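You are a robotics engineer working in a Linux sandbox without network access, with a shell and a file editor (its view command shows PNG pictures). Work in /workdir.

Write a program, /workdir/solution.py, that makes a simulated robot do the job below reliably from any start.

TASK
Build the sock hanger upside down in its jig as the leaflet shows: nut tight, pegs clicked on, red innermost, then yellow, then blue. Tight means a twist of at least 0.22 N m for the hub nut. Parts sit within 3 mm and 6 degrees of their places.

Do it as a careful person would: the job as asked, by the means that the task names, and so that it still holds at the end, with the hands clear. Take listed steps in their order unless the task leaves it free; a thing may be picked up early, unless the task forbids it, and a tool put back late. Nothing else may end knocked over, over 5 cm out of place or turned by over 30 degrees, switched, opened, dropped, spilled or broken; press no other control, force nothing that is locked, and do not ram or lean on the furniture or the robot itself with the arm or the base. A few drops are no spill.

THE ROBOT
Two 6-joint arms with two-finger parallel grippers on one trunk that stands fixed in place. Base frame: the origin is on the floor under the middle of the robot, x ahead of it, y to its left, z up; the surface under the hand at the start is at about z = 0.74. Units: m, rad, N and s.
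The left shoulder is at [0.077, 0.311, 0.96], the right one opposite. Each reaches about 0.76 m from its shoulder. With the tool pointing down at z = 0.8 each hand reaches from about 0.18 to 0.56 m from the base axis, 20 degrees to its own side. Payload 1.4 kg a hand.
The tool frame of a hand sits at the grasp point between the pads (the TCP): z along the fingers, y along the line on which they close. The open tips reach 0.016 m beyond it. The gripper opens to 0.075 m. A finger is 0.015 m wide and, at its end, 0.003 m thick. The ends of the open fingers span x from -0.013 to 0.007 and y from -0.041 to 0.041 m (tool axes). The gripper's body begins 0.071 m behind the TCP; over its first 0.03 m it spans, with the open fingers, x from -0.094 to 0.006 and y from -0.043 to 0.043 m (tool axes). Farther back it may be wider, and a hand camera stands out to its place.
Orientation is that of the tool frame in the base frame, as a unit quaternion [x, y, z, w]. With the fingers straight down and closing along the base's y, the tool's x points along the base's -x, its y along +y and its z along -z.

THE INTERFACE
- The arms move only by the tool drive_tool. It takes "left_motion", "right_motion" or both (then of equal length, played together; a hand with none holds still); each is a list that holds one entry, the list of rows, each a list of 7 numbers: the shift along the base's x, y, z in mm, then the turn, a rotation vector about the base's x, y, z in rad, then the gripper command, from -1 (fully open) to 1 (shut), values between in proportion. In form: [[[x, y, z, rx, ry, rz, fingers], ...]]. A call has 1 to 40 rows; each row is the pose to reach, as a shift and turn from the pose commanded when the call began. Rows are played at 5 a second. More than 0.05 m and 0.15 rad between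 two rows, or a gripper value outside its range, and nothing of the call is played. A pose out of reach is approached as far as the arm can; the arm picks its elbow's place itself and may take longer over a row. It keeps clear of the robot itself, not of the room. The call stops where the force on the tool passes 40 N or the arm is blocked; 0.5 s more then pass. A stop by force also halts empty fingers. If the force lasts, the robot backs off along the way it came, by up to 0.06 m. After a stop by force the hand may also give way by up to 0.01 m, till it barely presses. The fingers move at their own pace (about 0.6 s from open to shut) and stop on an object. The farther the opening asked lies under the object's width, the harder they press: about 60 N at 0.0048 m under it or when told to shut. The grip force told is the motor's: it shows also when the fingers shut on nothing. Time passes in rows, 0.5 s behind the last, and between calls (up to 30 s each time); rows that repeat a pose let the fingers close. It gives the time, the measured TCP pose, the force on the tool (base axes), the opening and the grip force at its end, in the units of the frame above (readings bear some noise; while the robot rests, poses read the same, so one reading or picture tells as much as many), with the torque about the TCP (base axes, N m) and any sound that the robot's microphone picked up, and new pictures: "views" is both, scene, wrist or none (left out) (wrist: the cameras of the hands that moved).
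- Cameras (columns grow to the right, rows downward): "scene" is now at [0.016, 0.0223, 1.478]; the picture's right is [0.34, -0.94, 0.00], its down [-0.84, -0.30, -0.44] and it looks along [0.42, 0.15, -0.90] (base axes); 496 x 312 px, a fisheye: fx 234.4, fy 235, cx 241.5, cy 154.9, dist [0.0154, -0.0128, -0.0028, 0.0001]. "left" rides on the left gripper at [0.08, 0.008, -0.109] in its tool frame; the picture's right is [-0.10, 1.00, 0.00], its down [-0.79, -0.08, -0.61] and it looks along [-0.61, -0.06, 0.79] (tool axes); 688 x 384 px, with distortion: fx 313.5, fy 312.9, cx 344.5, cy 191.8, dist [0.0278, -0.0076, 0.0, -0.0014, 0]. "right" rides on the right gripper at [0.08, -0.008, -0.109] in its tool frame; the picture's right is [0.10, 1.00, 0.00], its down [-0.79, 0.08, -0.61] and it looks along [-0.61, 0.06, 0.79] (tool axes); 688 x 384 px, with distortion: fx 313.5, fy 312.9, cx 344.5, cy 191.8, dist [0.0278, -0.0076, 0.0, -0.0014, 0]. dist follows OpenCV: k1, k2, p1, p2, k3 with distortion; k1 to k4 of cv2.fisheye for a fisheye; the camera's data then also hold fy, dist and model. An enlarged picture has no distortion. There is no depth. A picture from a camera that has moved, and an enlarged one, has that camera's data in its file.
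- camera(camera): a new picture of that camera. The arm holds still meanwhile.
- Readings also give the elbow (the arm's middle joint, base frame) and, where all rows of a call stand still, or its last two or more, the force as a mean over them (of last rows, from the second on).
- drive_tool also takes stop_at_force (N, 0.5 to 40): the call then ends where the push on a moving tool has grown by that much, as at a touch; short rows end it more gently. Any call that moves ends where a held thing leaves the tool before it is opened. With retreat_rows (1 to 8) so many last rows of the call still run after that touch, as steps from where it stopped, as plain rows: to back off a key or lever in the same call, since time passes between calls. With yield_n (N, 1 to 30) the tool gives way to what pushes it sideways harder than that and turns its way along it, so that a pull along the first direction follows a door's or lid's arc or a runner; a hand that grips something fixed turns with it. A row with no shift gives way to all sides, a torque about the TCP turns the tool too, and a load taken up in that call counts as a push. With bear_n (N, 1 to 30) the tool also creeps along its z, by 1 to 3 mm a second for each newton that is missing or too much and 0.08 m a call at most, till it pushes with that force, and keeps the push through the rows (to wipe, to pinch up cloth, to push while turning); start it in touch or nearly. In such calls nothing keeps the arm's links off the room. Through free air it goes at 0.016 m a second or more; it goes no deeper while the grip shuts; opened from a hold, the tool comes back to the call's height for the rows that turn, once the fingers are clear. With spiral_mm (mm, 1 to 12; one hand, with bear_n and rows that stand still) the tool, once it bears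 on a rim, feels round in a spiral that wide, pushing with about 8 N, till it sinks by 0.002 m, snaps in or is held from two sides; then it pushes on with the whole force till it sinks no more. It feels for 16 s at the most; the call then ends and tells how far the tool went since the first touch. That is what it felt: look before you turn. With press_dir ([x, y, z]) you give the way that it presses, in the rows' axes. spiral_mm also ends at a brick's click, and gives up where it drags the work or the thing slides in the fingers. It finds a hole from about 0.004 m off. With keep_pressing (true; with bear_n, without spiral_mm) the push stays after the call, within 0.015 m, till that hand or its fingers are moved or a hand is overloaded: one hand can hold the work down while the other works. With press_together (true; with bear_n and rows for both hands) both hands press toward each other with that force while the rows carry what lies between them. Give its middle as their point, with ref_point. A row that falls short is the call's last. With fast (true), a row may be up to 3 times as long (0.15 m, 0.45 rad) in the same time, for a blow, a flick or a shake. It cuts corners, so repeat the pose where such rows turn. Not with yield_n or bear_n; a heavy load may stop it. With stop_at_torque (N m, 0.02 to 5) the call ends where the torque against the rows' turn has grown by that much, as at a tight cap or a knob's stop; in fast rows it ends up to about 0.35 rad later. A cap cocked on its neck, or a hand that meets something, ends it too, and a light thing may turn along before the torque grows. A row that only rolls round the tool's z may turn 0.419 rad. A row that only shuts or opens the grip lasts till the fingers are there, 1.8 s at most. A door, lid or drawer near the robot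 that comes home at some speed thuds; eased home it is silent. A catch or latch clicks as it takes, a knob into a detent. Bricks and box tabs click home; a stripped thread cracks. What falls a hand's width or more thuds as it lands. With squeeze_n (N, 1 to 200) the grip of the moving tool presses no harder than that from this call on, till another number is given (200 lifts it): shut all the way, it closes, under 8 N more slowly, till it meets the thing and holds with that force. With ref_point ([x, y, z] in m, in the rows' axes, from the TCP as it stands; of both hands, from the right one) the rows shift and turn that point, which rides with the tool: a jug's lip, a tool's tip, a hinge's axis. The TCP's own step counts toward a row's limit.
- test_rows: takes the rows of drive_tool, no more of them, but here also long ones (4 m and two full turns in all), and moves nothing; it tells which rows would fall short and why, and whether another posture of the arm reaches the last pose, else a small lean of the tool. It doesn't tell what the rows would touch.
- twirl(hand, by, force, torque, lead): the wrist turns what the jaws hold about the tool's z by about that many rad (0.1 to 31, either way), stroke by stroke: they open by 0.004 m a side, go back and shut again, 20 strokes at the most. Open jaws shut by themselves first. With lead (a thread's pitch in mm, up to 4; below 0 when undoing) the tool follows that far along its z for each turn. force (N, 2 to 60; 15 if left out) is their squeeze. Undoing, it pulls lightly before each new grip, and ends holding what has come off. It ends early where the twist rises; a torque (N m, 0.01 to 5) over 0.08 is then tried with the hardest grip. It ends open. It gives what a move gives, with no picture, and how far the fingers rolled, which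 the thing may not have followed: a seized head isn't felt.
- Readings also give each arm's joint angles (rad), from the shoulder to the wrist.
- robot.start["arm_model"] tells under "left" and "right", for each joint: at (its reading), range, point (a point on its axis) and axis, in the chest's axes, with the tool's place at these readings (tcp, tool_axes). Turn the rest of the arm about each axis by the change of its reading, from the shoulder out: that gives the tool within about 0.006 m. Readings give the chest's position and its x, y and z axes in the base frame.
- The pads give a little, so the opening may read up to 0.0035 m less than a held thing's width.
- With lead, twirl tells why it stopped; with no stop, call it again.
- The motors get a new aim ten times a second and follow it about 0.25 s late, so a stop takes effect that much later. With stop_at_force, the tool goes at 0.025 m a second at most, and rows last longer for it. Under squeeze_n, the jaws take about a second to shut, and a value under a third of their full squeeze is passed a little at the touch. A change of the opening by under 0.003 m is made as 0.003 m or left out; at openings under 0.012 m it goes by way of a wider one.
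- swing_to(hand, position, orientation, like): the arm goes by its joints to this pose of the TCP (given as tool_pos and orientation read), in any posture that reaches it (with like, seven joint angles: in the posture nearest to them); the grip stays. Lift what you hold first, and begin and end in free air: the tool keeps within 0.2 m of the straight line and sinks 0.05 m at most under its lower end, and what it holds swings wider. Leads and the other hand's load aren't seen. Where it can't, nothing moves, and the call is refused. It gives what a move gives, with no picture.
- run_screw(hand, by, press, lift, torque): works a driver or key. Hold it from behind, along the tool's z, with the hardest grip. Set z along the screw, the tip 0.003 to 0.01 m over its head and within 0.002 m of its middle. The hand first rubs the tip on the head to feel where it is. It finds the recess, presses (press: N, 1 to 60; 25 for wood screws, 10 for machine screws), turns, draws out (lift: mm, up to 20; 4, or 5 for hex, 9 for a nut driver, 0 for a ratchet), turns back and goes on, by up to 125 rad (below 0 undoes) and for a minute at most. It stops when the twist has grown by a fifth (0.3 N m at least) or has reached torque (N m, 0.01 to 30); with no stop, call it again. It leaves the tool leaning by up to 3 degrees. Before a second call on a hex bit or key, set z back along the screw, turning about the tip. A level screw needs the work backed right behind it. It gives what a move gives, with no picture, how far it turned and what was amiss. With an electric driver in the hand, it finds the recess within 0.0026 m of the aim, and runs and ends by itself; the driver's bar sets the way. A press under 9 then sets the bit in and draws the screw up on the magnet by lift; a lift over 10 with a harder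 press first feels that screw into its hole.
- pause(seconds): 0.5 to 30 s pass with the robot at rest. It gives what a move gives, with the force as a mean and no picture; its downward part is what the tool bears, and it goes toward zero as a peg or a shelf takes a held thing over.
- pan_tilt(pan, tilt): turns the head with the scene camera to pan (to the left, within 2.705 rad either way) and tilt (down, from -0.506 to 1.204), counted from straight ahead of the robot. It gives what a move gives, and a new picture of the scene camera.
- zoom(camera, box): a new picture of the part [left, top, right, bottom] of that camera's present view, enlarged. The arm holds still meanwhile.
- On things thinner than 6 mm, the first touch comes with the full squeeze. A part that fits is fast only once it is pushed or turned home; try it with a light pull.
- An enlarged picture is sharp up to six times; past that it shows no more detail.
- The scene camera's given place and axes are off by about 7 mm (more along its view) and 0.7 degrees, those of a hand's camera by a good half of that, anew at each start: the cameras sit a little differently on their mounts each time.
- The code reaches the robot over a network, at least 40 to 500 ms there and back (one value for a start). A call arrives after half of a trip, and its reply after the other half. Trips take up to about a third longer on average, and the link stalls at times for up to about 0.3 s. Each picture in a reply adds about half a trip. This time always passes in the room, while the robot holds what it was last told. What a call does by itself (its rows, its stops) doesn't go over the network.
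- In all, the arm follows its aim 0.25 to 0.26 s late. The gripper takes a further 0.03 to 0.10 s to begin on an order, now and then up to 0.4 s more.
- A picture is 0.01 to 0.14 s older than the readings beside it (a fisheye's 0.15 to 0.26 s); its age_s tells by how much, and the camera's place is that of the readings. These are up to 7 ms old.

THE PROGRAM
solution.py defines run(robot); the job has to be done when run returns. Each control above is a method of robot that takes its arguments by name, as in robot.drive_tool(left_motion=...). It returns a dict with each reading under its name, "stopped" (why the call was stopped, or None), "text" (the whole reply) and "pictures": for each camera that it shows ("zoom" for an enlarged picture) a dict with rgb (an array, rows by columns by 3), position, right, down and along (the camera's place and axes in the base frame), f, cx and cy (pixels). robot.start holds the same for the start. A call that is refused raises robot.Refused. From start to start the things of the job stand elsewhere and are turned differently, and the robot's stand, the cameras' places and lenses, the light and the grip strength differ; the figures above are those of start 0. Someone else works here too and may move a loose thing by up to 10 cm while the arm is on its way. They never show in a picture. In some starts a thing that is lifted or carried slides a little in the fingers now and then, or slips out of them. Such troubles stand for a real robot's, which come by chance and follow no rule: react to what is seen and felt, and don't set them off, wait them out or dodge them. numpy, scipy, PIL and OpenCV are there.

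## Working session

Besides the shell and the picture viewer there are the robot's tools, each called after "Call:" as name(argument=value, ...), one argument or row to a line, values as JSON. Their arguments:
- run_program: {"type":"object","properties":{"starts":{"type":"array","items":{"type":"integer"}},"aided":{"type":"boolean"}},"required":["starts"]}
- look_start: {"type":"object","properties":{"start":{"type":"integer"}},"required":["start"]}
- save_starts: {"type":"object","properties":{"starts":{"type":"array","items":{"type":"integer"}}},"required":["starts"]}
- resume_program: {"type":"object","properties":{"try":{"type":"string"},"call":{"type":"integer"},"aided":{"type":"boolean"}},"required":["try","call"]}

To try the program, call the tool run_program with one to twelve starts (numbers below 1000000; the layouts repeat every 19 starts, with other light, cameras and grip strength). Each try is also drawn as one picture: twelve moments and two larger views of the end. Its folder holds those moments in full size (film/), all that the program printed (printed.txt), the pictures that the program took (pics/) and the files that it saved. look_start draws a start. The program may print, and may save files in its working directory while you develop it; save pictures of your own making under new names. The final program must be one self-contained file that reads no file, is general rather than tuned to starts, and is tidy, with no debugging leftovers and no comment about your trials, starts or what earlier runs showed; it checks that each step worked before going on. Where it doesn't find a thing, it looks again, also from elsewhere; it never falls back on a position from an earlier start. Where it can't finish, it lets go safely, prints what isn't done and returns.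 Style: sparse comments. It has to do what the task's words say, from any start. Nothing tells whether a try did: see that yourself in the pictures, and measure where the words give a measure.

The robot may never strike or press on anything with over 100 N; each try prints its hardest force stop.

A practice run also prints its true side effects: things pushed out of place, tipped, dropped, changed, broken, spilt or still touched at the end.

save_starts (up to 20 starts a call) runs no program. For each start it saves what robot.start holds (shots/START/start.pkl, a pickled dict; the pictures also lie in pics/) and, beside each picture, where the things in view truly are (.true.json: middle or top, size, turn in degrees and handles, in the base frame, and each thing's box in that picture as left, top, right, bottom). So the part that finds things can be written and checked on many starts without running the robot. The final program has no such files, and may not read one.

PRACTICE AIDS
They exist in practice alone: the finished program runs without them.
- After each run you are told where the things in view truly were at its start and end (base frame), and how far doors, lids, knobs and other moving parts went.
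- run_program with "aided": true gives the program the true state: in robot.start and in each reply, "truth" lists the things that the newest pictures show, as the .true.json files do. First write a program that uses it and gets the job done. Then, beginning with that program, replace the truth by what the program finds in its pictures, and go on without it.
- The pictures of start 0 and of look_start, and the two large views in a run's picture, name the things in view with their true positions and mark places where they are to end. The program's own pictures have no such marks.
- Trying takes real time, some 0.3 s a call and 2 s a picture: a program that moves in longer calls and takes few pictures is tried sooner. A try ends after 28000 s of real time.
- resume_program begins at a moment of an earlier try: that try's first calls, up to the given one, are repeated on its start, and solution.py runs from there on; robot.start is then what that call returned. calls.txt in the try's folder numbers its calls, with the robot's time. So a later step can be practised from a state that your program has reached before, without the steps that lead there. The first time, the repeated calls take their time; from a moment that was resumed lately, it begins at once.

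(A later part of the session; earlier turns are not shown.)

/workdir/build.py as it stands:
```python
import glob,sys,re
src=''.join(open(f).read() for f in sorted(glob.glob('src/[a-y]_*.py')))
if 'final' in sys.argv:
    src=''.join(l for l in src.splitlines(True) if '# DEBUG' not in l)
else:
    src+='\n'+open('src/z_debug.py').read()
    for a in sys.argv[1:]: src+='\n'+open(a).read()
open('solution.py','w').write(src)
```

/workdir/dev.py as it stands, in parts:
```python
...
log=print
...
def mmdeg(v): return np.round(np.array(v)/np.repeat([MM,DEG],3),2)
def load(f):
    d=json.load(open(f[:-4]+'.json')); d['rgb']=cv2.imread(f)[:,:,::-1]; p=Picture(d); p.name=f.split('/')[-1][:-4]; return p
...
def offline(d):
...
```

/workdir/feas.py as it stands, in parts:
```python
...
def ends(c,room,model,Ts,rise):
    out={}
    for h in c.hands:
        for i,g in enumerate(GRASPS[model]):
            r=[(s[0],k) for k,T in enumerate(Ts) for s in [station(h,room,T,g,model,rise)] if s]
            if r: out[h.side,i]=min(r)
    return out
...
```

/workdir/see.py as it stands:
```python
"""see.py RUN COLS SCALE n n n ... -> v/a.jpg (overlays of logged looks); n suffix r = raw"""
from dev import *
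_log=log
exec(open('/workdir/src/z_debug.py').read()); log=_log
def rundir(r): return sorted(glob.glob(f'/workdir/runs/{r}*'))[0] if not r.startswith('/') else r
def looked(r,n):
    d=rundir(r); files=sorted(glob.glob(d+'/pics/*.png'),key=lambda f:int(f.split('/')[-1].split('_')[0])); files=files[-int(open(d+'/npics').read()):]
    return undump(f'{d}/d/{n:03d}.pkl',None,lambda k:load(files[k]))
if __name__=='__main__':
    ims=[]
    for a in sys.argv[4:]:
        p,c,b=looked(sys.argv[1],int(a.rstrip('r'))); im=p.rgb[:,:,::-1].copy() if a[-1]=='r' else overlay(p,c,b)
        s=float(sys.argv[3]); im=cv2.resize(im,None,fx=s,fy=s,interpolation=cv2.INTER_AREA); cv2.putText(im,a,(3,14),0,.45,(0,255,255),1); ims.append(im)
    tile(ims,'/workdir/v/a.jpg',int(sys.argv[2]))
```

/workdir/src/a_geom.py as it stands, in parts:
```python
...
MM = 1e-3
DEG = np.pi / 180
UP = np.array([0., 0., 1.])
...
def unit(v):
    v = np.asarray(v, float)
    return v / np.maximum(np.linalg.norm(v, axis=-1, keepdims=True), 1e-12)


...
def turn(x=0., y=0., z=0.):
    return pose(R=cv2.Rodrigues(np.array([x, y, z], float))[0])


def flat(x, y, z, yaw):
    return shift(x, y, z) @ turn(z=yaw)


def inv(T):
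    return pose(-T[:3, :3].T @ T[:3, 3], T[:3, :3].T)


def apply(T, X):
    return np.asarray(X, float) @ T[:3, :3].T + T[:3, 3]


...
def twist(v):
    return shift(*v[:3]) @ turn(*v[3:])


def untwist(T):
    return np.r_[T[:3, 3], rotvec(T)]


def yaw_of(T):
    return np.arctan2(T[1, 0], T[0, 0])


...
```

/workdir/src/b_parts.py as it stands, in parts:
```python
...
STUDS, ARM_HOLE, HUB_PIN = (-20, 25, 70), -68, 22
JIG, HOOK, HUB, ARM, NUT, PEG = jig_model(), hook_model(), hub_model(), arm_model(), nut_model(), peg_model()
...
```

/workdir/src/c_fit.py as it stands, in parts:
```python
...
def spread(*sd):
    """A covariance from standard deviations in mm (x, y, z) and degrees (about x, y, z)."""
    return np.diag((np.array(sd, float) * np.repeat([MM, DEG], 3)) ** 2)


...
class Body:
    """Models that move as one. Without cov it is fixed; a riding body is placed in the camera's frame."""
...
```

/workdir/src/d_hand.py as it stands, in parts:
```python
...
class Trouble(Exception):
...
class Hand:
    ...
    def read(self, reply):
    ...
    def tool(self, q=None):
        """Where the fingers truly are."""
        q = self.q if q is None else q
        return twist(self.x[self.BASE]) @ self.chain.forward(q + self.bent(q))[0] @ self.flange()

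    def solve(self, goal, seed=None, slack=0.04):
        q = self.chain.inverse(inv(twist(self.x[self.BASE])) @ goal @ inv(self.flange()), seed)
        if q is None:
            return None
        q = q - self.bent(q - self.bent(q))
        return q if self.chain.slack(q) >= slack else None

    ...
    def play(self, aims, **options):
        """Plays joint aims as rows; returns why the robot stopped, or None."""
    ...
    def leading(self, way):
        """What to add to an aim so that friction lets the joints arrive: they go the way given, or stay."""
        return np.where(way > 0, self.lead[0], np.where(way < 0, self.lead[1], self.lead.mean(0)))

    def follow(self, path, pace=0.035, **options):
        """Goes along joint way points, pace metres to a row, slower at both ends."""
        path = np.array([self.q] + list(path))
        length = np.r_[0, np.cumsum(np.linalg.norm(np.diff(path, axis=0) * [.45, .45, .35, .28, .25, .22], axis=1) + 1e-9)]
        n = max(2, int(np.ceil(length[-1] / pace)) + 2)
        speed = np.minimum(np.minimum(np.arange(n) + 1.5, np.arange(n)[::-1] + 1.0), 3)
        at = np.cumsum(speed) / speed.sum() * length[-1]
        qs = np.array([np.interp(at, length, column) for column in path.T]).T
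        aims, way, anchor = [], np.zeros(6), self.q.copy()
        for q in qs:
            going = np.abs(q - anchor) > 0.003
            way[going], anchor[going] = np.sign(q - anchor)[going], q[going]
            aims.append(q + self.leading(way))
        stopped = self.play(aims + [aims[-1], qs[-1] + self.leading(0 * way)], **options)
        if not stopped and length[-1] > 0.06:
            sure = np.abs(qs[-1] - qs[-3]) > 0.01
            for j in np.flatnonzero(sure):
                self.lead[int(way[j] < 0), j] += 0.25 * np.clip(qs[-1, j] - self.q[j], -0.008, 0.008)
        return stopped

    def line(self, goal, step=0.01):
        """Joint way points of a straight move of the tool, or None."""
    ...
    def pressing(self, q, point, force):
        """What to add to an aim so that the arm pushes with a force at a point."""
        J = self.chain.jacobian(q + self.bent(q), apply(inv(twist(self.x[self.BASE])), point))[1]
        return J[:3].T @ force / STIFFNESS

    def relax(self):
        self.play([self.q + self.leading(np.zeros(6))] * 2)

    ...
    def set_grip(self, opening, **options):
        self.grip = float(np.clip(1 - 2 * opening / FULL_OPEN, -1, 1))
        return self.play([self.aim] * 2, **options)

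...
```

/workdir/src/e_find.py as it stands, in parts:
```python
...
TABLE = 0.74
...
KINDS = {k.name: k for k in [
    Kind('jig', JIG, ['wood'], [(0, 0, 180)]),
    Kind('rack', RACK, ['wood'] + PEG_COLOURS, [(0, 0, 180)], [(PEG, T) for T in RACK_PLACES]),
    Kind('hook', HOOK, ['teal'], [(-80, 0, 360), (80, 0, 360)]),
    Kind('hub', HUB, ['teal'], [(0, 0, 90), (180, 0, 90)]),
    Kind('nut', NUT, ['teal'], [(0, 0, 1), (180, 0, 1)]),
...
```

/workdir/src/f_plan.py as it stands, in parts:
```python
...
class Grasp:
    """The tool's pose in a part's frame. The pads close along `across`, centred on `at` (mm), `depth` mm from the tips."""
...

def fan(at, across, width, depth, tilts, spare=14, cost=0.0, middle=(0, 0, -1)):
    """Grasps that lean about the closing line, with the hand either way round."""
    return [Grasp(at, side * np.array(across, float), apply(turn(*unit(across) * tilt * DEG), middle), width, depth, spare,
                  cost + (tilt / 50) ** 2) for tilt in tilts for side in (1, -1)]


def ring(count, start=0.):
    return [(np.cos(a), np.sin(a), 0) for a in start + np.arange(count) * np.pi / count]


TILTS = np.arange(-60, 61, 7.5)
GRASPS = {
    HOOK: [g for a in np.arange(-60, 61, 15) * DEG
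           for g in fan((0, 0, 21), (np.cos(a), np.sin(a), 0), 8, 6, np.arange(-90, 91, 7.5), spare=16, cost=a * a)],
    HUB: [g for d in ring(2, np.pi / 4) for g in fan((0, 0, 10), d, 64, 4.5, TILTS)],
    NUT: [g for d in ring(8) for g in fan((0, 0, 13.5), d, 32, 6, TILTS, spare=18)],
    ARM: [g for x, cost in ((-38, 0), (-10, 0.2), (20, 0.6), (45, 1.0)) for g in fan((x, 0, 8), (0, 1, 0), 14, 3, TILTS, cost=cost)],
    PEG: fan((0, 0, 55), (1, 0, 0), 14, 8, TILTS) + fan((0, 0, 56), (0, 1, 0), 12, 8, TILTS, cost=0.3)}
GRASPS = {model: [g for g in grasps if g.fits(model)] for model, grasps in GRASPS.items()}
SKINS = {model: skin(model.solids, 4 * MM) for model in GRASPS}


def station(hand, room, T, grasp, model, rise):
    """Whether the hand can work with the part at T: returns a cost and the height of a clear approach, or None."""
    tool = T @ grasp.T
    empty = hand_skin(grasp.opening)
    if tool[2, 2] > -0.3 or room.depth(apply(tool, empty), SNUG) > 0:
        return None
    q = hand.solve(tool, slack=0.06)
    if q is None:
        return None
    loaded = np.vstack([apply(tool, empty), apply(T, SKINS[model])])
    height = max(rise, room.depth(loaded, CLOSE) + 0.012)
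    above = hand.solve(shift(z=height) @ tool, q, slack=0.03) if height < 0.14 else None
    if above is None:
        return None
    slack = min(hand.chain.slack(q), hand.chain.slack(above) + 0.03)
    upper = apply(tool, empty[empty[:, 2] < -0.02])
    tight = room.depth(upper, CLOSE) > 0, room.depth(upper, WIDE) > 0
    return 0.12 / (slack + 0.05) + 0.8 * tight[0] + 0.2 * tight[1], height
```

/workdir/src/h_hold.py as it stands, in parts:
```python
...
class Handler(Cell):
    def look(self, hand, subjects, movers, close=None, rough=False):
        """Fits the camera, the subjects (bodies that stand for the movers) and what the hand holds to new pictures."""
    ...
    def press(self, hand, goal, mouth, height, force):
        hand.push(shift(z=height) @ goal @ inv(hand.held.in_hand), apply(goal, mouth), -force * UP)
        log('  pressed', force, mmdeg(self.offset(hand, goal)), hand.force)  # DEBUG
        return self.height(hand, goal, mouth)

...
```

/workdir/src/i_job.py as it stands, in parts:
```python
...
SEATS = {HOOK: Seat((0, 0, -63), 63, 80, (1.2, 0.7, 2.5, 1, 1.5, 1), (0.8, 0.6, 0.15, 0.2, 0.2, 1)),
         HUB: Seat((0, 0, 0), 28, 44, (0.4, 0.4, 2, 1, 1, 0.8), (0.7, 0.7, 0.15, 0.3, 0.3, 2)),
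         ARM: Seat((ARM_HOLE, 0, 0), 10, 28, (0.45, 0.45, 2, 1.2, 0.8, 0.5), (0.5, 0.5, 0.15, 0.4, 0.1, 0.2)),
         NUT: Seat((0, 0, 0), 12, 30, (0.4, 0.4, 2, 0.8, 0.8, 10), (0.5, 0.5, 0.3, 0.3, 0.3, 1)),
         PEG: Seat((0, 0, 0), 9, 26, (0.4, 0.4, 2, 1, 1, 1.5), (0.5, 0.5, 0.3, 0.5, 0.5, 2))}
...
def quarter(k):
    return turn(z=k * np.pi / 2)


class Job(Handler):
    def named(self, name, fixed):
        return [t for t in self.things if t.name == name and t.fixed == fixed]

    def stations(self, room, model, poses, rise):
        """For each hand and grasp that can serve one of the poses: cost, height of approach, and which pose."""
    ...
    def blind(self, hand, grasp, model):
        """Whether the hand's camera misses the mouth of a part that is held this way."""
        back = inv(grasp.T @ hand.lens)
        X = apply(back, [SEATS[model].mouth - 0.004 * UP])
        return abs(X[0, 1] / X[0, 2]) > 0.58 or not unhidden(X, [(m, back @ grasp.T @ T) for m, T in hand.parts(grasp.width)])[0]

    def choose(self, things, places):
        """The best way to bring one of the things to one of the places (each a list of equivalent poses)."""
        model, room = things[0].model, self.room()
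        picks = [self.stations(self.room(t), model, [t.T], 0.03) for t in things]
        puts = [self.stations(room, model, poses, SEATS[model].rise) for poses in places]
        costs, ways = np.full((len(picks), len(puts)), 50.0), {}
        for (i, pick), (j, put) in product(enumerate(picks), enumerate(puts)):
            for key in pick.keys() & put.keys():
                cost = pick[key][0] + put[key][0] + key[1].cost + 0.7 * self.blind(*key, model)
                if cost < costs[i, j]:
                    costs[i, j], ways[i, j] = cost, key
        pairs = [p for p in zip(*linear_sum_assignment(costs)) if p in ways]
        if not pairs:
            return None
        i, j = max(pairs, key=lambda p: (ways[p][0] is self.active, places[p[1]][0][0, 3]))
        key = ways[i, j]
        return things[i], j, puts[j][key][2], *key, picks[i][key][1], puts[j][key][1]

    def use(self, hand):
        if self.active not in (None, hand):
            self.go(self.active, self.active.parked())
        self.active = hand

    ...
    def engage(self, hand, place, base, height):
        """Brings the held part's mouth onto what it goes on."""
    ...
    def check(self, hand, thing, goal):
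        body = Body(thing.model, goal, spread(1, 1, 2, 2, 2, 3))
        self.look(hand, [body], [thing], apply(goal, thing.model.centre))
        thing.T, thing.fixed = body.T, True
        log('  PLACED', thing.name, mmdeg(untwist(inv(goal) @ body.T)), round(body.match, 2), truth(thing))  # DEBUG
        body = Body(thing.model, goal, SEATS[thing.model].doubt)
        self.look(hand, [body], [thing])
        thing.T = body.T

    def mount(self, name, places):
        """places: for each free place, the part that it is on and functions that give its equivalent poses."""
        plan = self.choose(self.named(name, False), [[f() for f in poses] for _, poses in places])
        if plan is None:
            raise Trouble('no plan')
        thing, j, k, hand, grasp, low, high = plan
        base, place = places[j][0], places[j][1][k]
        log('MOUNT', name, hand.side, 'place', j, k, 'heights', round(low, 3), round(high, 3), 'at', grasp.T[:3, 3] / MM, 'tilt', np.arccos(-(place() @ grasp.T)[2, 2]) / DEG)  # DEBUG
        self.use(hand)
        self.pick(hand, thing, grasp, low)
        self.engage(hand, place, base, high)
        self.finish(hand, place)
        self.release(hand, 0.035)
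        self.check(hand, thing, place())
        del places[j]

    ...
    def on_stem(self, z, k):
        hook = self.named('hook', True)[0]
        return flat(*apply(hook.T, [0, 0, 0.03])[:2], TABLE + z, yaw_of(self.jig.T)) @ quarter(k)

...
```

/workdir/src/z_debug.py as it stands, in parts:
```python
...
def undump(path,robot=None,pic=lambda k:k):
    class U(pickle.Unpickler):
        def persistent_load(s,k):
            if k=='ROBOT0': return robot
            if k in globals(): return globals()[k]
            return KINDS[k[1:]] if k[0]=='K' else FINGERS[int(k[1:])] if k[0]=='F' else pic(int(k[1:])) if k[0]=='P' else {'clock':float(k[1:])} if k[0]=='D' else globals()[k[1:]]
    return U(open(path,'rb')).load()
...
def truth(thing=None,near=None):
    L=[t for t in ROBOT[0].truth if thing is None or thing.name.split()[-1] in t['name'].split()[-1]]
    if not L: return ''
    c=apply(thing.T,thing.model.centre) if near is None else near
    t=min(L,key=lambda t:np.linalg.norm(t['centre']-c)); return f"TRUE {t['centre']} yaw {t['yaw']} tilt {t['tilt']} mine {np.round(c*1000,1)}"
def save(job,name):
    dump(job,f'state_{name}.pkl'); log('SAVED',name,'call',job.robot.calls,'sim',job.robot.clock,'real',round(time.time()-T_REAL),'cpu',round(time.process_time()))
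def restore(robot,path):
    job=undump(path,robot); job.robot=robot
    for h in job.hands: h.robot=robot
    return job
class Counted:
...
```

```bash
cd /workdir; grep -v -e found -e fingers runs/021_start11/log.txt | cut -c1-175 | tr -s ' '
```

```text
[19/4] jig [-1.07 2.72 6.46 -1.08 2.22 -2.22] 0.84 534 0
[21/5] jig [-0.22 1.29 -1.11 -0.17 -0.12 -0.47] 0.8 548 0
[23/6] jig [-1. -1.44 1.36 -0.34 -0.16 -0.33] 0.83 621 0
[25/7] jig [-0.41 0.99 -0.62 -0.11 -0.24 -0.07] 0.76 505 0
[28/8] jig [14.28 -0.5 -0.94 1.99 -0.77 2.13] 0.82 513 0
[30/9] jig [ 0.53 1.59 -0.73 -0.39 0.07 0.54] 0.77 529 0
[32/10] jig [ 0.64 -2.9 1.94 -0.38 0.14 0.48] 0.8 670 0
[34/11] jig [ 0.07 0.54 -0.16 -0.12 0.14 -0.07] 0.77 556 0
[34/12] SAVED cal call 34 sim 86.8 real 68 cpu 26
[34/12] MOUNT hook left place 0 1 heights 0.03 0.083 at [ 1.83 -6.83 28.07] tilt 45.0
[36/12] look [ 3.86 1.51 -2.4 0.24 0.42 0.82] 0.70/100 0.77/128 0 [-0.42 -0.99 0.01 0.01 -0. 0.02]
[36/13] hover miss [ 0.83 3.79 -3.45 -0.5 0.45 0.01]
[38/13] at grasp [ 0.04 -0.45 -0.19 -0.08 0.07 -0.26] 1
[39/13] look [ 0.04 0.09 -0.15 0.05 -0.05 -0.02] 0.63/60 0.76/54 0 [-0.15 -0.3 -0.03 0.01 0. 0.08]
[40/14] gripped 6.8999999999999995 [-0.38 0. 0.49 -0. -0.15 0. ] moved [ 0.38 -0.54 -0.49 0.06 0.15 -0.18]
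[43/14] look [ 0.06 0.28 -0.04 -0.16 -0.23 0.02] 0.81/413 0.69/60 0
[43/15] held [-0.09 0.09 0.31 0.43 0.17 -0.28] sd [0.23 0.26 0.91 0.48 0.4 0.97]
[47/15] aim [ 5.08 -0.81 14.84 -0.39 0.34 -0.27] -> [ 0.33 -0.23 0.28 0.08 0.04 -0.17] 3
[49/15] look [ 0.04 -0.16 0.6 -0.03 -0.05 0.14] 0.82/834 0.74/207 0
[49/17] held [ 0.16 -0.44 1.82 0.07 -0.01 0.25] sd [0.09 0.1 0.51 0.1 0.14 0.22]
[49/17] aim [ 0.65 -0.36 1.5 0.13 0.11 -0.07] -> [ 0.65 -0.36 1.5 0.13 0.11 -0.07] 0
[50/17] sunk [ 1.21 -0.43 57.76 0.81 -1.28 0.04] [-9.7 3.2 0.3]
[51/17] pressed 2 [ 1.98 -0.5 45.75 0.1 -0.99 -0.14] [10.4 -3. -1.6]
[52/17] pressed 3 [ 0.73 -0.02 -0.97 -0. -0.07 -0.06] [-0.4 0.4 5.8]
[57/17] look [-0.35 0.79 0.79 0.02 0.05 -0.06] 0.70/201 0.80/909 0 [-0.16 -0.21 0.26 0.2 2.24 0.41]
[57/19] PLACED hook [-0.16 -0.21 0.26 0.2 2.24 0.41] 0.7 TRUE [0.406, -0.02, 0.803] yaw 130.0 tilt 0 mine [412.1 -14.5 803.2]
[58/19] look [-0. 0.05 0. -0.01 0.01 0. ] 0.78/57 0.80/545 0 [ 0.95 -0.17 -0. 0. 0. 0.07]
[58/20] SAVED hook call 58 sim 135.9 real 116 cpu 36
[58/20] MOUNT hub right place 0 0 heights 0.03 0.048 at [-4.07 -4.07 19.96] tilt 29.99999999999999
[61/20] look [-0.96 0.78 0.03 -0.05 -0. -0.37] 0.80/251 0.74/289 0 [-0.07 0.18 -0.01 -0.04 0.01 -0.27]
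[61/21] hover miss [ 3.01 4.2 0.72 -0.98 0.42 0.33]
[68/21] at grasp [-0.18 -0.19 -0.34 0.1 0.39 0.16] 6
[69/21] look [ 0.08 -0.24 -1.07 0.13 -0.05 0.06] 0.77/238 0.76/220 1 [ 1.83 5.1 0.01 -0.08 0.01 0.88]
[70/22] gripped 62.1 [-5.64 -0. 3.55 -0. -0.44 -0. ] moved [ 5.61 0.64 -3.59 0.56 0.44 1. ]
[74/22] look [-0.2 0.16 -0.49 0.23 -0.06 -0.06] 0.53/255 0.71/995 0.81/439 2 [-0.03 -0.15 -0.05 0.02 0.01 0.68]
[74/24] held [ 0.02 0.1 -0.06 -0.19 0.19 1.12] sd [0.11 0.12 0.12 0.16 0.16 0.21]
[78/24] aim [ -0.58 -11.19 34.22 -0.38 0.29 1.25] -> [-0.17 0.11 -0.58 -0.05 0.29 0.15] 2
[80/24] look [-0.28 -0.61 0.37 0.09 -0.05 -0.04] 0.46/170 0.72/776 0.82/778 2 [-0.12 -0.2 -0.01 -0.01 -0.02 0.24]
[80/26] held [-0.1 -0.1 0.15 0.04 -0.09 0.02] sd [0.09 0.1 0.06 0.08 0.08 0.12]
[80/26] aim [-0.08 -0.3 -1.45 -0.12 0.21 0.12] -> [-0.08 -0.3 -1.45 -0.12 0.21 0.12] 0
[81/26] sunk [ 0.29 -1.56 23.06 -1.13 0.18 0.02] [-2.9 -4.5 0.3]
[82/26] pressed 2 [ 0.31 -3.33 18.45 -1.01 0.19 0.04] [5.5 5.7 0.5]
[83/26] pressed 3 [ 0.54 -2.45 -1.03 -0.49 0.12 0.01] [-0.4 0.1 6.4]
[88/26] look [-0.05 0.14 0.05 0.04 0.01 0.01] 0.80/788 0.69/724 0 [ 0.26 -1.67 -0.21 -0.09 0.13 0.08]
[88/28] PLACED hub [ 0.26 -1.67 -0.21 -0.09 0.13 0.08] 0.8 TRUE [0.406, -0.021, 0.83] yaw -50.0 tilt 0 mine [410.4 -14.5 830.3]
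[89/28] look [ 0.08 0.11 -0.04 -0.01 0.01 -0. ] 0.75/229 0.77/299 0 [ 0.23 -1.65 -0.08 0.03 0.03 0.11]
[89/29] SAVED hub call 89 sim 195.8 real 170 cpu 41
[89/29] MOUNT arm right place 1 0 heights 0.03 0.044 at [-41.36 0. 20.56] tilt 14.999999999999995
[91/29] look [-0.35 0.36 0.62 -0.09 -0.04 0.04] 0.85/126 0.78/159 0 [ 0.02 0.05 0.03 -0.02 0. -0.09]
[91/30] hover miss [-1.03 0.02 0.05 0.12 -0.17 -0.07]
[94/30] at grasp [ 0.5 0.89 0.74 -0.02 -0.02 0.06] 2
[95/30] look [ 0.16 -0.03 0.41 -0.02 0.07 0.04] 0.86/129 0.76/78 0 [ 0.02 -0.33 0.02 0.01 -0. -0.04]
[96/31] gripped 13.0 [ 0.12 -0. -1.18 0. 0.01 0. ] moved [-0.13 1.32 1.17 -0.11 -0.01 -0. ]
[99/31] look [ 0.06 0.16 -0.01 -0.05 -0.03 -0.03] 0.77/148 0.73/105 0.69/133 0 [ 0.07 -0.16 -0.02 -0.03 0. -0.1 ]
[99/32] held [ 0.28 -0.1 0.15 0.01 0.03 -0.2 ] sd [0.53 0.19 0.45 0.45 0.36 0.16]
[106/32] aim [-9.5 -1.03 30.24 0.01 -0.05 -0.14] -> [ 0.3 0.15 0.8 0.28 -0.3 -0.14] 5
[108/32] look [-0.21 -0.29 0.34 -0.02 -0.11 0.05] 0.77/628 0.65/265 0.69/226 0 [-0.09 0.08 -0.03 -0.03 -0.02 0.06]
[108/34] held [ 0.11 0.14 -0.02 -0.04 -0.05 0.11] sd [0.29 0.16 0.36 0.4 0.27 0.11]
[109/34] aim [ 0.61 -0.35 0.38 0.22 -0.37 -0.12] -> [ 0.39 0.19 0.31 0.41 -0.31 -0.02] 1
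[110/34] sunk [-0.44 -0.2 7.21 0.44 0.55 -0.19] [-4. -2.9 0.2]
[111/34] pressed 2 [ 0.4 -1.43 -0.12 -0.01 0.04 -0.22] [9.3 8.5 2.2]
[112/34] pressed 3 [ 1.55 -0.28 -1.19 0.06 -0.19 -0.14] [4.5 2.5 4.6]
[117/34] look [-0.1 -0.52 -0.21 0.09 -0.12 0.02] 0.75/329 0.62/521 0 [ 0.23 -0.69 -0.25 0.34 0.08 -0.17]
[117/36] PLACED arm [ 0.23 -0.69 -0.25 0.34 0.08 -0.17] 0.75 TRUE [0.476, 0.037, 0.837] yaw 40.0 tilt 0 mine [479.6 43.4 837.2]
[118/36] look [ 0.06 -0.06 -0.1 -0.01 0. -0.03] 0.79/116 0.63/377 0 [-0.08 -0.67 -0.01 0.1 0. -0.09]
[118/37] SAVED arm0 call 118 sim 249.0 real 227 cpu 52
[118/37] MOUNT arm right place 0 0 heights 0.03 0.044 at [-34.64 0. 20.56] tilt 14.999999999999995
[121/37] look [-0.38 -1.02 0.67 0.09 -0.08 -0.12] 0.88/124 0.00/0 0 [ 0.37 -0.61 0.04 -0.03 0.01 0.01]
[121/38] hover miss [-0.41 -1.02 3.15 -0.08 0.01 0.2 ]
[123/38] at grasp [-0.84 0.07 0.57 -0.37 -0.05 0.24] 1
[124/38] look [ 0.2 -0.19 -0.63 0.07 0.03 -0.01] 0.87/170 0.00/0 0 [-0.37 -0.82 -0. -0.04 0.01 -0.19]
[125/39] gripped 13.1 [-0.52 0. 0.13 0. -0.06 -0. ] moved [ 0.52 -0.05 -0.13 -0.27 0.06 0. ]
[129/39] look [-0.97 1.41 -0.51 0.2 -0.1 -0.26] 0.78/58 0.80/571 0.78/118 0 [ 0.11 0.74 -0.01 -0.04 0.01 -0.39]
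[129/40] held [-0.2 0.1 0.16 -0.01 0.12 0.07] sd [0.48 0.13 0.59 0.47 0.38 0.16]
[133/40] aim [-1.47 -9.7 28.42 0.1 0.11 0.15] -> [ 0.11 0.07 0.21 0.07 -0.05 -0.02] 2
[135/40] look [-0.69 -0.45 -0.71 0.08 -0.08 0.04] 0.79/140 0.77/951 0.78/244 0 [-0.07 0.34 0.02 0.09 -0. -0.05]
[135/42] held [ 0.05 -0.02 0.15 0.02 0.11 -0.04] sd [0.33 0.1 0.34 0.4 0.16 0.07]
[137/42] aim [ 1.11 0.74 0.66 0.12 -0.02 -0.01] -> [-0.04 -0.09 0.46 -0.05 0.29 0.1 ] 2
[138/42] sunk [-0.1 -0.52 7.11 -0.89 0.43 0.02] [-3.6 -2.4 1.7]
[139/42] pressed 2 [ 2.39 -0.78 1.18 -0.62 -0.41 0.06] [9.6 4.9 2.2]
[140/42] pressed 3 [ 1.24 -0.85 0.73 -0.12 -0.16 0.07] [4.9 3.2 3.2]
[145/42] look [-0.28 0.4 -0.55 0.14 -0.05 -0. ] 0.86/346 0.72/1107 0 [ 1.5 -0.87 0.64 0.38 -0.21 0.05]
[145/44] PLACED arm [ 1.5 -0.87 0.64 0.38 -0.21 0.05] 0.86 TRUE [0.465, -0.09, 0.837] yaw -50.0 tilt 0 mine [469.9 -83.9 838.1]
[146/44] look [-0.1 0.13 -0.01 0.03 0.02 0.01] 0.81/96 0.75/746 0 [ 0.39 -0.78 -0.02 0.1 -0.01 0.01]
[146/45] SAVED arm1 call 146 sim 307.6 real 291 cpu 60
[146/45] MOUNT arm left place 0 0 heights 0.03 0.044 at [-34.64 0. 20.56] tilt 15.000000000000018
[149/45] look [ 0.13 2.31 0.13 -0.41 -0.09 -0.06] 0.86/86 0.67/213 0 [ 0.17 0.95 0.05 -0.01 -0.02 0.04]
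[149/46] hover miss [-1.41 -1.18 -2.99 0.47 -0.14 -0.01]
[150/46] at grasp [-0.54 0.62 -0.36 -0.03 0.07 -0.02] 0
[151/46] look [ 0.15 -0.54 0.1 0.12 -0.01 0.01] 0.80/135 0.77/117 0 [-0.57 0.05 0.02 -0.01 -0.04 -0.05]
[152/47] gripped 13.1 [ 0.58 -0. -0.36 0. -0.24 -0. ] moved [-0.58 0.8 0.36 -0.1 0.24 0.02]
[155/47] look [-0.12 -0.25 -0.34 0.17 0.04 0.09] 0.79/53 0.78/620 0.79/123 0 [ 0.33 -0.21 0.01 -0.01 0.03 -0.22]
[155/48] held [-0.2 0.15 -0.25 0.03 0.2 0.02] sd [0.44 0.12 0.56 0.46 0.37 0.14]
[162/48] aim [10.16 1.34 22.75 0.13 -0.38 0.1 ] -> [ 0.35 0.14 0.3 -0.23 0.05 -0.19] 5
[164/48] look [ 0.27 -0.36 -0.17 0.15 -0.01 0.07] 0.75/157 0.73/1023 0.77/257 0 [ 0.12 -0.14 0.01 -0. -0.02 0.11]
[164/50] held [-0.12 -0.07 -0.03 -0.01 0.15 0.05] sd [0.29 0.09 0.33 0.37 0.17 0.07]
[168/50] aim [ 0.82 -0.52 -0.18 -0.28 0.06 -0.09] -> [-0.16 0.3 -0. 0.19 0.27 0.04] 4
[169/50] sunk [ 0.68 0.95 6.91 0.37 -0.72 0.08] [-2.4 2.3 2.1]
[170/50] pressed 2 [ 2.66 0.22 1.06 0.08 -0.49 0.07] [ 3. -3.4 0.7]
[171/50] pressed 3 [ 1.63 0.82 0.22 0.24 -0.27 0.13] [-0.2 -1.2 2.8]
[176/50] look [-0.04 0.08 -0.41 0.16 0.01 0.06] 0.85/236 0.67/1151 0 [ 1.45 0.84 -0.72 0.28 0.41 0.07]
[176/52] PLACED arm [ 1.45 0.84 -0.72 0.28 0.41 0.07] 0.85 TRUE [0.347, 0.048, 0.837] yaw 130.0 tilt 0 mine [351.3 54.8 836.8]
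[177/52] look [ 0.13 0.15 -0.08 -0. -0. 0.01] 0.74/87 0.68/783 0 [ 0.05 0.67 -0. -0.09 -0. -0.01]
[177/53] SAVED arm2 call 177 sim 362.4 real 348 cpu 65
[177/53] MOUNT arm left place 0 0 heights 0.03 0.04 at [-36.3 0. 20.89] tilt 7.500000000000208
[179/53] look [-0.13 -0.81 0.32 0.16 -0.05 -0.04] 0.86/90 0.00/0 0 [-2.03 1.55 0.05 0.01 -0.02 -0.34]
[179/54] hover miss [-1.08 -2.27 0.29 -0.14 0.16 -0.65]
[181/54] at grasp [ 0.4 0.14 -1.05 -0.29 0.04 0.03] 1
[182/54] look [-0.27 -0.7 0.35 0.14 -0.07 -0.05] 0.79/134 0.00/0 0 [-0.6 0.33 0.06 0.02 -0.04 0.23]
[183/55] gripped 13.0 [-0.64 0. 0.02 0. -0.23 -0. ] moved [ 0.64 -0.77 -0.02 -0.17 0.23 0.26]
[186/55] look [ 0.12 -0.65 -0.52 0.16 0.05 0.09] 0.73/40 0.79/746 0.78/121 0 [-1.43 -0.08 -0.01 0.01 -0.07 0.12]
[186/56] held [ 0.29 -0.02 0.4 0.01 -0.11 -0.01] sd [0.46 0.13 0.71 0.47 0.51 0.15]
[189/56] aim [ 2.01 -9.14 22.16 -0.65 -0.01 -0.51] -> [-0.28 -0.3 1.54 0.1 0.32 0.18] 1
[191/56] look [ 0.32 -0.55 0.39 -0.06 0.13 0.14] 0.77/119 0.71/1301 0.76/253 0 [-0.62 -0.15 0.02 -0.07 0.07 0.09]
[191/58] held [-0.11 0. 0.02 0.06 0.22 0.07] sd [0.31 0.1 0.42 0.4 0.2 0.07]
[195/58] aim [-0.59 -0.43 1.26 -0.03 0.65 0.08] -> [-0.1 -0.21 -0.39 -0.13 -0.18 0.15] 4
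[196/58] sunk [ 0.2 -0.25 9.06 -0.7 -0.15 0.16] [-2.7 3.4 0.8]
[197/58] pressed 2 [ 0.25 0.21 1.22 -0.3 -0.08 0.1 ] [ 7.7 -9. 1.9]
[198/58] pressed 3 [ 0.26 0.31 0.49 0.04 -0.08 0.13] [ 6.6 -7.9 4.1]
[203/58] look [ 0.1 -0.09 -0.23 0.14 0.06 -0. ] 0.82/244 0.78/1193 0 [-0.62 -0.33 -0.32 -0.5 0.35 0.19]
[203/60] PLACED arm [-0.62 -0.33 -0.32 -0.5 0.35 0.19] 0.82 TRUE [0.337, -0.078, 0.837] yaw -139.0 tilt 0 mine [342.2 -71.7 837.2]
[204/60] look [ 0. 0.03 0.05 -0. 0. -0.01] 0.86/91 0.76/888 0 [-0.27 -0.16 0.02 0.03 0.01 0.08]
[204/61] SAVED arm3 call 204 sim 406.8 real 400 cpu 69
```

```bash
cd /workdir && cat > nutfeas.py <<'E'
from dev import *
c,_=offline('runs/015_start11')
for xy in [(.36,0),(.40,-.02),(.44,0),(.47,0),(.49,.0),(.51,.05),(.51,-.03)]:
  out=[]
  for h in c.hands:
    for tilt in (-30,-20,-10,0,10,20,30):
        g=fan((0,0,13.5),(1,0,0),32,6,[tilt])[0]
        ok=[]
        for psi in range(0,360,10):
            T=flat(*xy,TABLE+.105,psi*DEG)@g.T
            q=h.solve(T,slack=.07); ok.append(q is not None)
        best=run=0
        for v in ok+ok: run=run+1 if v else 0; best=max(best,run)
        out.append(f'{min(best,36)*10-10:4d}')
    out.append(' |')
  print(xy,''.join(out))
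print(h.chain.low,h.chain.high)
E
python3 nutfeas.py; for d in runs/01[1345]_start*; do python3 -c "
import pickle,sys
s=pickle.load(open('$d/survey.pkl','rb')); print('$d'[9:],s['things'][0][1][:2,3].round(3),end='; ')"; done
```

```text
(0.36, 0)  190 210 230 230  70  60  50 | 190 210 230 230  70  60  50 |
(0.4, -0.02)  190 210 220  90  40  40  30 | 200 210 220 220  60  50  40 |
(0.44, 0)  180 200 220  50  40  30  30 | 180 200 220  50  30  30  30 |
(0.47, 0)  160 170 150  20  20  20  20 | 160 170 150  20  20  20  20 |
(0.49, 0.0)  150 130 -10   0  10  10  10 | 150 130 -10   0  10  10  10 |
(0.51, 0.05)  160 160 -10   0  20  20  20 |  90 -10 -10 -10 -10   0   0 |
(0.51, -0.03)  110 -10 -10 -10 -10   0   0 | 140 140 -10 -10  10  20  20 |
[-2.5831 -1.5359  0.0349 -1.5359  0.0349 -2.0595] [3.0194 2.0595 3.0543 1.5359 3.1067 2.0595]
start15 [ 0.505 -0.115]; start20 [ 0.464 -0.017]; start2 [ 0.37  -0.063]; start3 [0.466 0.019]; start4 [0.469 0.009]; start0 [ 0.475 -0.075]; start10 [ 0.358 -0.024]; start5 [ 0.415 -0.122]; start6 [ 0.403 -0.034]; start7 [ 0.405 -0.098]; start8 [0.472 0.046]; start9 [0.472 0.016]; start11 [ 0.411 -0.013]; start12 [ 0.379 -0.012]; 
```

```bash
cd /workdir && python3 - <<'E'
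s=open('src/f_plan.py').read()
s=s.replace('''def fan(at, across, width, depth, tilts, spare=14, cost=0.0, middle=(0, 0, -1)):
    """Grasps that lean about the closing line, with the hand either way round."""
    return [Grasp(at, side * np.array(across, float), apply(turn(*unit(across) * tilt * DEG), middle), width, depth, spare,
                  cost + (tilt / 50) ** 2) for tilt in tilts for side in (1, -1)]


def ring(count, start=0.):
    return [(np.cos(a), np.sin(a), 0) for a in start + np.arange(count) * np.pi / count]
''','''def fan(at, bearing, width, depth, tilts, spare=14, cost=0.0):
    """Grasps that lean about a level closing line."""
    across = np.array([np.cos(bearing * DEG), np.sin(bearing * DEG), 0])
    return [Grasp(at, across, apply(turn(*across * tilt * DEG), -UP), width, depth, spare, cost + (tilt / 50) ** 2)
            for tilt in tilts]
''')
a=s.index('GRASPS = {\n'); b=s.index('GRASPS = {model:')
s=s[:a]+'''GRASPS = {
    HOOK: [g for a, side in product(np.arange(-60, 61, 15), (0, 180))
           for g in fan((0, 0, 21), a + side, 8, 6, np.arange(-90, 91, 7.5), spare=16, cost=(a * DEG) ** 2)],
    HUB: fan((0, 0, 10), 45, 64, 4.5, TILTS),
    NUT: fan((0, 0, 13.5), 0, 32, 6, TILTS, spare=18),
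    ARM: [g for (x, cost), side in product(((-38, 0), (-10, 0.2), (20, 0.6), (45, 1.0)), (90, -90))
          for g in fan((x, 0, 8), side, 14, 3, TILTS, cost=cost)],
    PEG: fan((0, 0, 55), 0, 14, 8, TILTS) + fan((0, 0, 56), 90, 12, 8, TILTS, cost=0.3)}
SYMMETRY = {HOOK: 1, HUB: 4, NUT: 24, ARM: 1, PEG: 2}
'''+s[b:]
s=s.replace('''def station(hand''','''def alike(model, T):
    return [T @ turn(z=-2 * np.pi * k / SYMMETRY[model]) for k in range(SYMMETRY[model])]


def station(hand''')
open('src/f_plan.py','w').write(s)

s=open('src/d_hand.py').read()
s=s.replace('''    def follow(self, path, pace=0.035, **options):
        """Goes along joint way points, pace metres to a row, slower at both ends."""''','''    def follow(self, path, pace=0.035, push=None, **options):
        """Goes along joint way points, pace metres to a row, slower at both ends; a push at the TCP lasts."""''')
s=s.replace('''            aims.append(q + self.leading(way))
        stopped''','''            aims.append(q + self.leading(way) + (0 if push is None else self.pressing(q, self.tool(q)[:3, 3], push)))
        if push is not None:
            return self.play(aims + aims[-1:], **options)
        stopped''')
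open('src/d_hand.py','w').write(s)

s=open('src/i_job.py').read()
a=s.index('    def choose('); b=s.index('    def use(')
s=s[:a]+'''    def choose(self, things, puts):
        """The best way to bring one of the things to one of the places, whose stations are given."""
        model = things[0].model
        picks = [self.stations(self.room(t), model, alike(model, t.T), 0.03) for t in things]
        costs, ways = np.full((len(picks), len(puts)), 50.0), {}
        for (i, pick), (j, put) in product(enumerate(picks), enumerate(puts)):
            for key in pick.keys() & put.keys():
                cost = pick[key][0] + put[key][0] + key[1].cost + 0.7 * self.blind(*key, model)
                if cost < costs[i, j]:
                    costs[i, j], ways[i, j] = cost, key
        pairs = [p for p in zip(*linear_sum_assignment(costs)) if p in ways]
        if not pairs:
            return None
        i, j = min(pairs, key=lambda p: (ways[p][0] is not self.active, -costs[p]))
        key = ways[i, j]
        things[i].T = alike(model, things[i].T)[picks[i][key][2]]
        return things[i], j, puts[j][key][2], *key, picks[i][key][1], puts[j][key][1]

'''+s[b:]
s=s.replace('''        plan = self.choose(self.named(name, False), [[f() for f in poses] for _, poses in places])
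''','''        model, room = KINDS[name].model, self.room()
        plan = self.choose(self.named(name, False), [self.stations(room, model, [f() for f in poses], SEATS[model].rise) for _, poses in places])
''')
s=s.replace('''        body = Body(thing.model, goal, SEATS[thing.model].doubt)
        self.look(hand, [body], [thing])
        thing.T = body.T
''','''        off = untwist(inv(goal) @ body.T)
        sure = SEATS[thing.model].doubt * 4
        thing.T = goal @ twist(sure @ np.linalg.solve(sure + body.post, off))
''')
s+='''
    def peg_place(self, arm, row, k):
        return flat(*apply(arm.T, np.array([STUDS[row], 0, 20]) * MM)[:2], TABLE + 0.099, yaw_of(arm.T)) @ quarter(k)

    def peg_places(self, row):
        return [(arm, [lambda arm=arm, k=k: self.peg_place(arm, row, k) for k in (0, 2)]) for arm in self.named('arm', True)]

    def sweeps(self):
        """For each hand and grasp: cost, height of approach, and the first yaw and length of its stroke on the nut."""
        room, found = self.room(), {}
        poses = alike(NUT, self.on_stem(0.099, 0))
        for hand, grasp in product(self.hands, GRASPS[NUT]):
            ways = [station(hand, room, T, grasp, NUT, SEATS[NUT].rise) for T in poses] * 2
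            rolls = [way and hand.solve(T @ grasp.T)[5] for way, T in zip(ways, poses * 2)]
            options = []
            for k, n in product(range(len(poses)), range(3, 13)):
                if all(ways[k:k + n + 1]) and np.abs(np.diff(rolls[k:k + n + 1])).max() < 1:
                    options.append((max(w[0] for w in ways[k:k + n + 1]) + 20 / n, ways[k][1],
                                    (yaw_of(poses[k]), n * 2 * np.pi / len(poses))))
            if options:
                found[hand, grasp] = min(options)
        return found

    def arc(self, hand, grasp, yaws, heights):
        """Joint way points that take the fingers round the stem."""
        path, q = [], hand.q
        for yaw, z in np.linspace((yaws[0], heights[0]), (yaws[1], heights[1]), 2 + int(abs(yaws[1] - yaws[0]) / 0.08)):
            q = hand.solve(flat(*self.on_stem(0, 0)[:2, 3], z, yaw) @ grasp.T, q, slack=-0.02)
            if q is None:
                raise Trouble('a pose is out of reach')
            path.append(q)
        return path
'''
open('src/i_job.py','w').write(s)
E
cat > t/r.py <<'E'
def run(robot):
    j=restore(Counted(robot,204),'/workdir/runs/021_start11/state_arm3.pkl')
    nut,_,(yaw,span),h,g,low,high=j.choose(j.named('nut',False),[j.sweeps()])
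    log('NUT',h.side,np.arccos(-g.T[2,2])/DEG,yaw/DEG,span/DEG)
    j.use(h); j.pick(h,nut,g,low)
    hook=j.named('hook',True)[0]
    place=lambda: flat(*j.on_stem(0,0)[:2,3],TABLE+.099,yaw)
    j.engage(h,place,hook,high)
    j.press(h,place(),np.zeros(3),.010,3); j.yaw,j.span=yaw,span; save(j,'nuton')
    z=(h.tool()@nut.in_hand)[2,3]
    h.set_grip(0,squeeze_n=12)
    for k in range(6):
        z1=z-1.25*MM*span/6.28
        h.follow(j.arc(h,g,(yaw,yaw-span),(z,z1)),.03,push=-3*UP)
        log('stroke',k,'z',(z1-TABLE)/MM,mmdeg(untwist(inv(flat(*place()[:2,3],z1,yaw-span))@h.tool()@inv(g.T))),'lag',(h.aim-h.q)*1000,h.reply[h.side+'_wrist_torque'],h.force)
        h.relax(); h.held=None; h.set_grip(g.opening)
        h.follow(j.arc(h,g,(yaw-span,yaw),(z1,z1)),.03)
        b=Body(NUT,flat(*place()[:2,3],z1,0),spread(1,1,3,2,2,1)); nut.T=b.T
        j.look(h,[b],[nut],b.T[:3,3]); nut.T=b.T; z=b.T[2,3]; log('  nut z',(z-TABLE)/MM,truth(nut))
        h.set_grip(0)
    save(j,'six')
E
python3 build.py t/r.py; python3 - <<'E'
from see import *
j=undump('runs/021_start11/state_arm3.pkl'); t=time.time()
s=j.sweeps(); print(time.time()-t)
for (h,g),v in s.items(): print(h.side,round(np.arctan2(g.T[1,2],-g.T[2,2])/DEG),np.round(v[:2],3),np.round(np.array(v[2])/DEG))
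t=time.time(); print(j.choose(j.named('nut',False),[s]),time.time()-t)
E
```

```text
2.9990649223327637
left -60 [6.21 0.04] [116.  60.]
left -52 [6.17 0.03] [116.  60.]
left -45 [2.4  0.03] [131. 165.]
left -38 [2.17 0.03] [131. 165.]
left -30 [2.15 0.03] [131. 165.]
left -23 [2.15 0.03] [131. 165.]
left -15 [2.12 0.03] [131. 180.]
left -7 [2.05 0.03] [131. 180.]
left 0 [5.75 0.03] [161.  60.]
right -60 [6.25 0.04] [116.  60.]
right -52 [6.22 0.03] [116.  60.]
right -45 [2.45 0.03] [-154.  150.]
right -38 [2.25 0.03] [-154.  150.]
right -30 [2.18 0.03] [-139.  180.]
right -23 [2.09 0.03] [-139.  180.]
right -15 [2.05 0.03] [-139.  180.]
right -7 [2.03 0.03] [-139.  180.]
right 0 [2.6  0.03] [-154.  180.]
right 7 [6.06 0.03] [-109.   60.]
right 15 [7.44 0.03] [-109.   45.]
(<dev.Thing object at 0x7f7488d8a780>, np.int64(0), (np.float64(2.2786550139184625), 2.8797932657906435), <dev.Hand object at 0x7f7488d74050>, <dev.Grasp object at 0x7f7488d36430>, 0.03, np.float64(0.031935117721557646)) 0.40360331535339355
```

```bash
cd /workdir; ls; wc -l src/*.py
```

```text
ana1.pkl
ana1.py
ana2.py
ana3.py
base.py
build.py
bundle.py
bundle2.py
cal.py
dbg.py
dev.py
feas.py
fitfin.py
fitjig.py
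fitjig2.py
fitparts.py
fitpeg.py
jigfit.pkl
jigfit2.pkl
lay.py
lay19.py
mont.py
nutfeas.py
pics
runs
see.py
shots
solution.py
src
start0
sv.py
t
v
  261 src/a_geom.py
   71 src/b_parts.py
  135 src/c_fit.py
  311 src/d_hand.py
  263 src/e_find.py
  155 src/f_plan.py
  149 src/g_cell.py
  204 src/h_hold.py
  194 src/i_job.py
   68 src/z_debug.py
 1811 total
```

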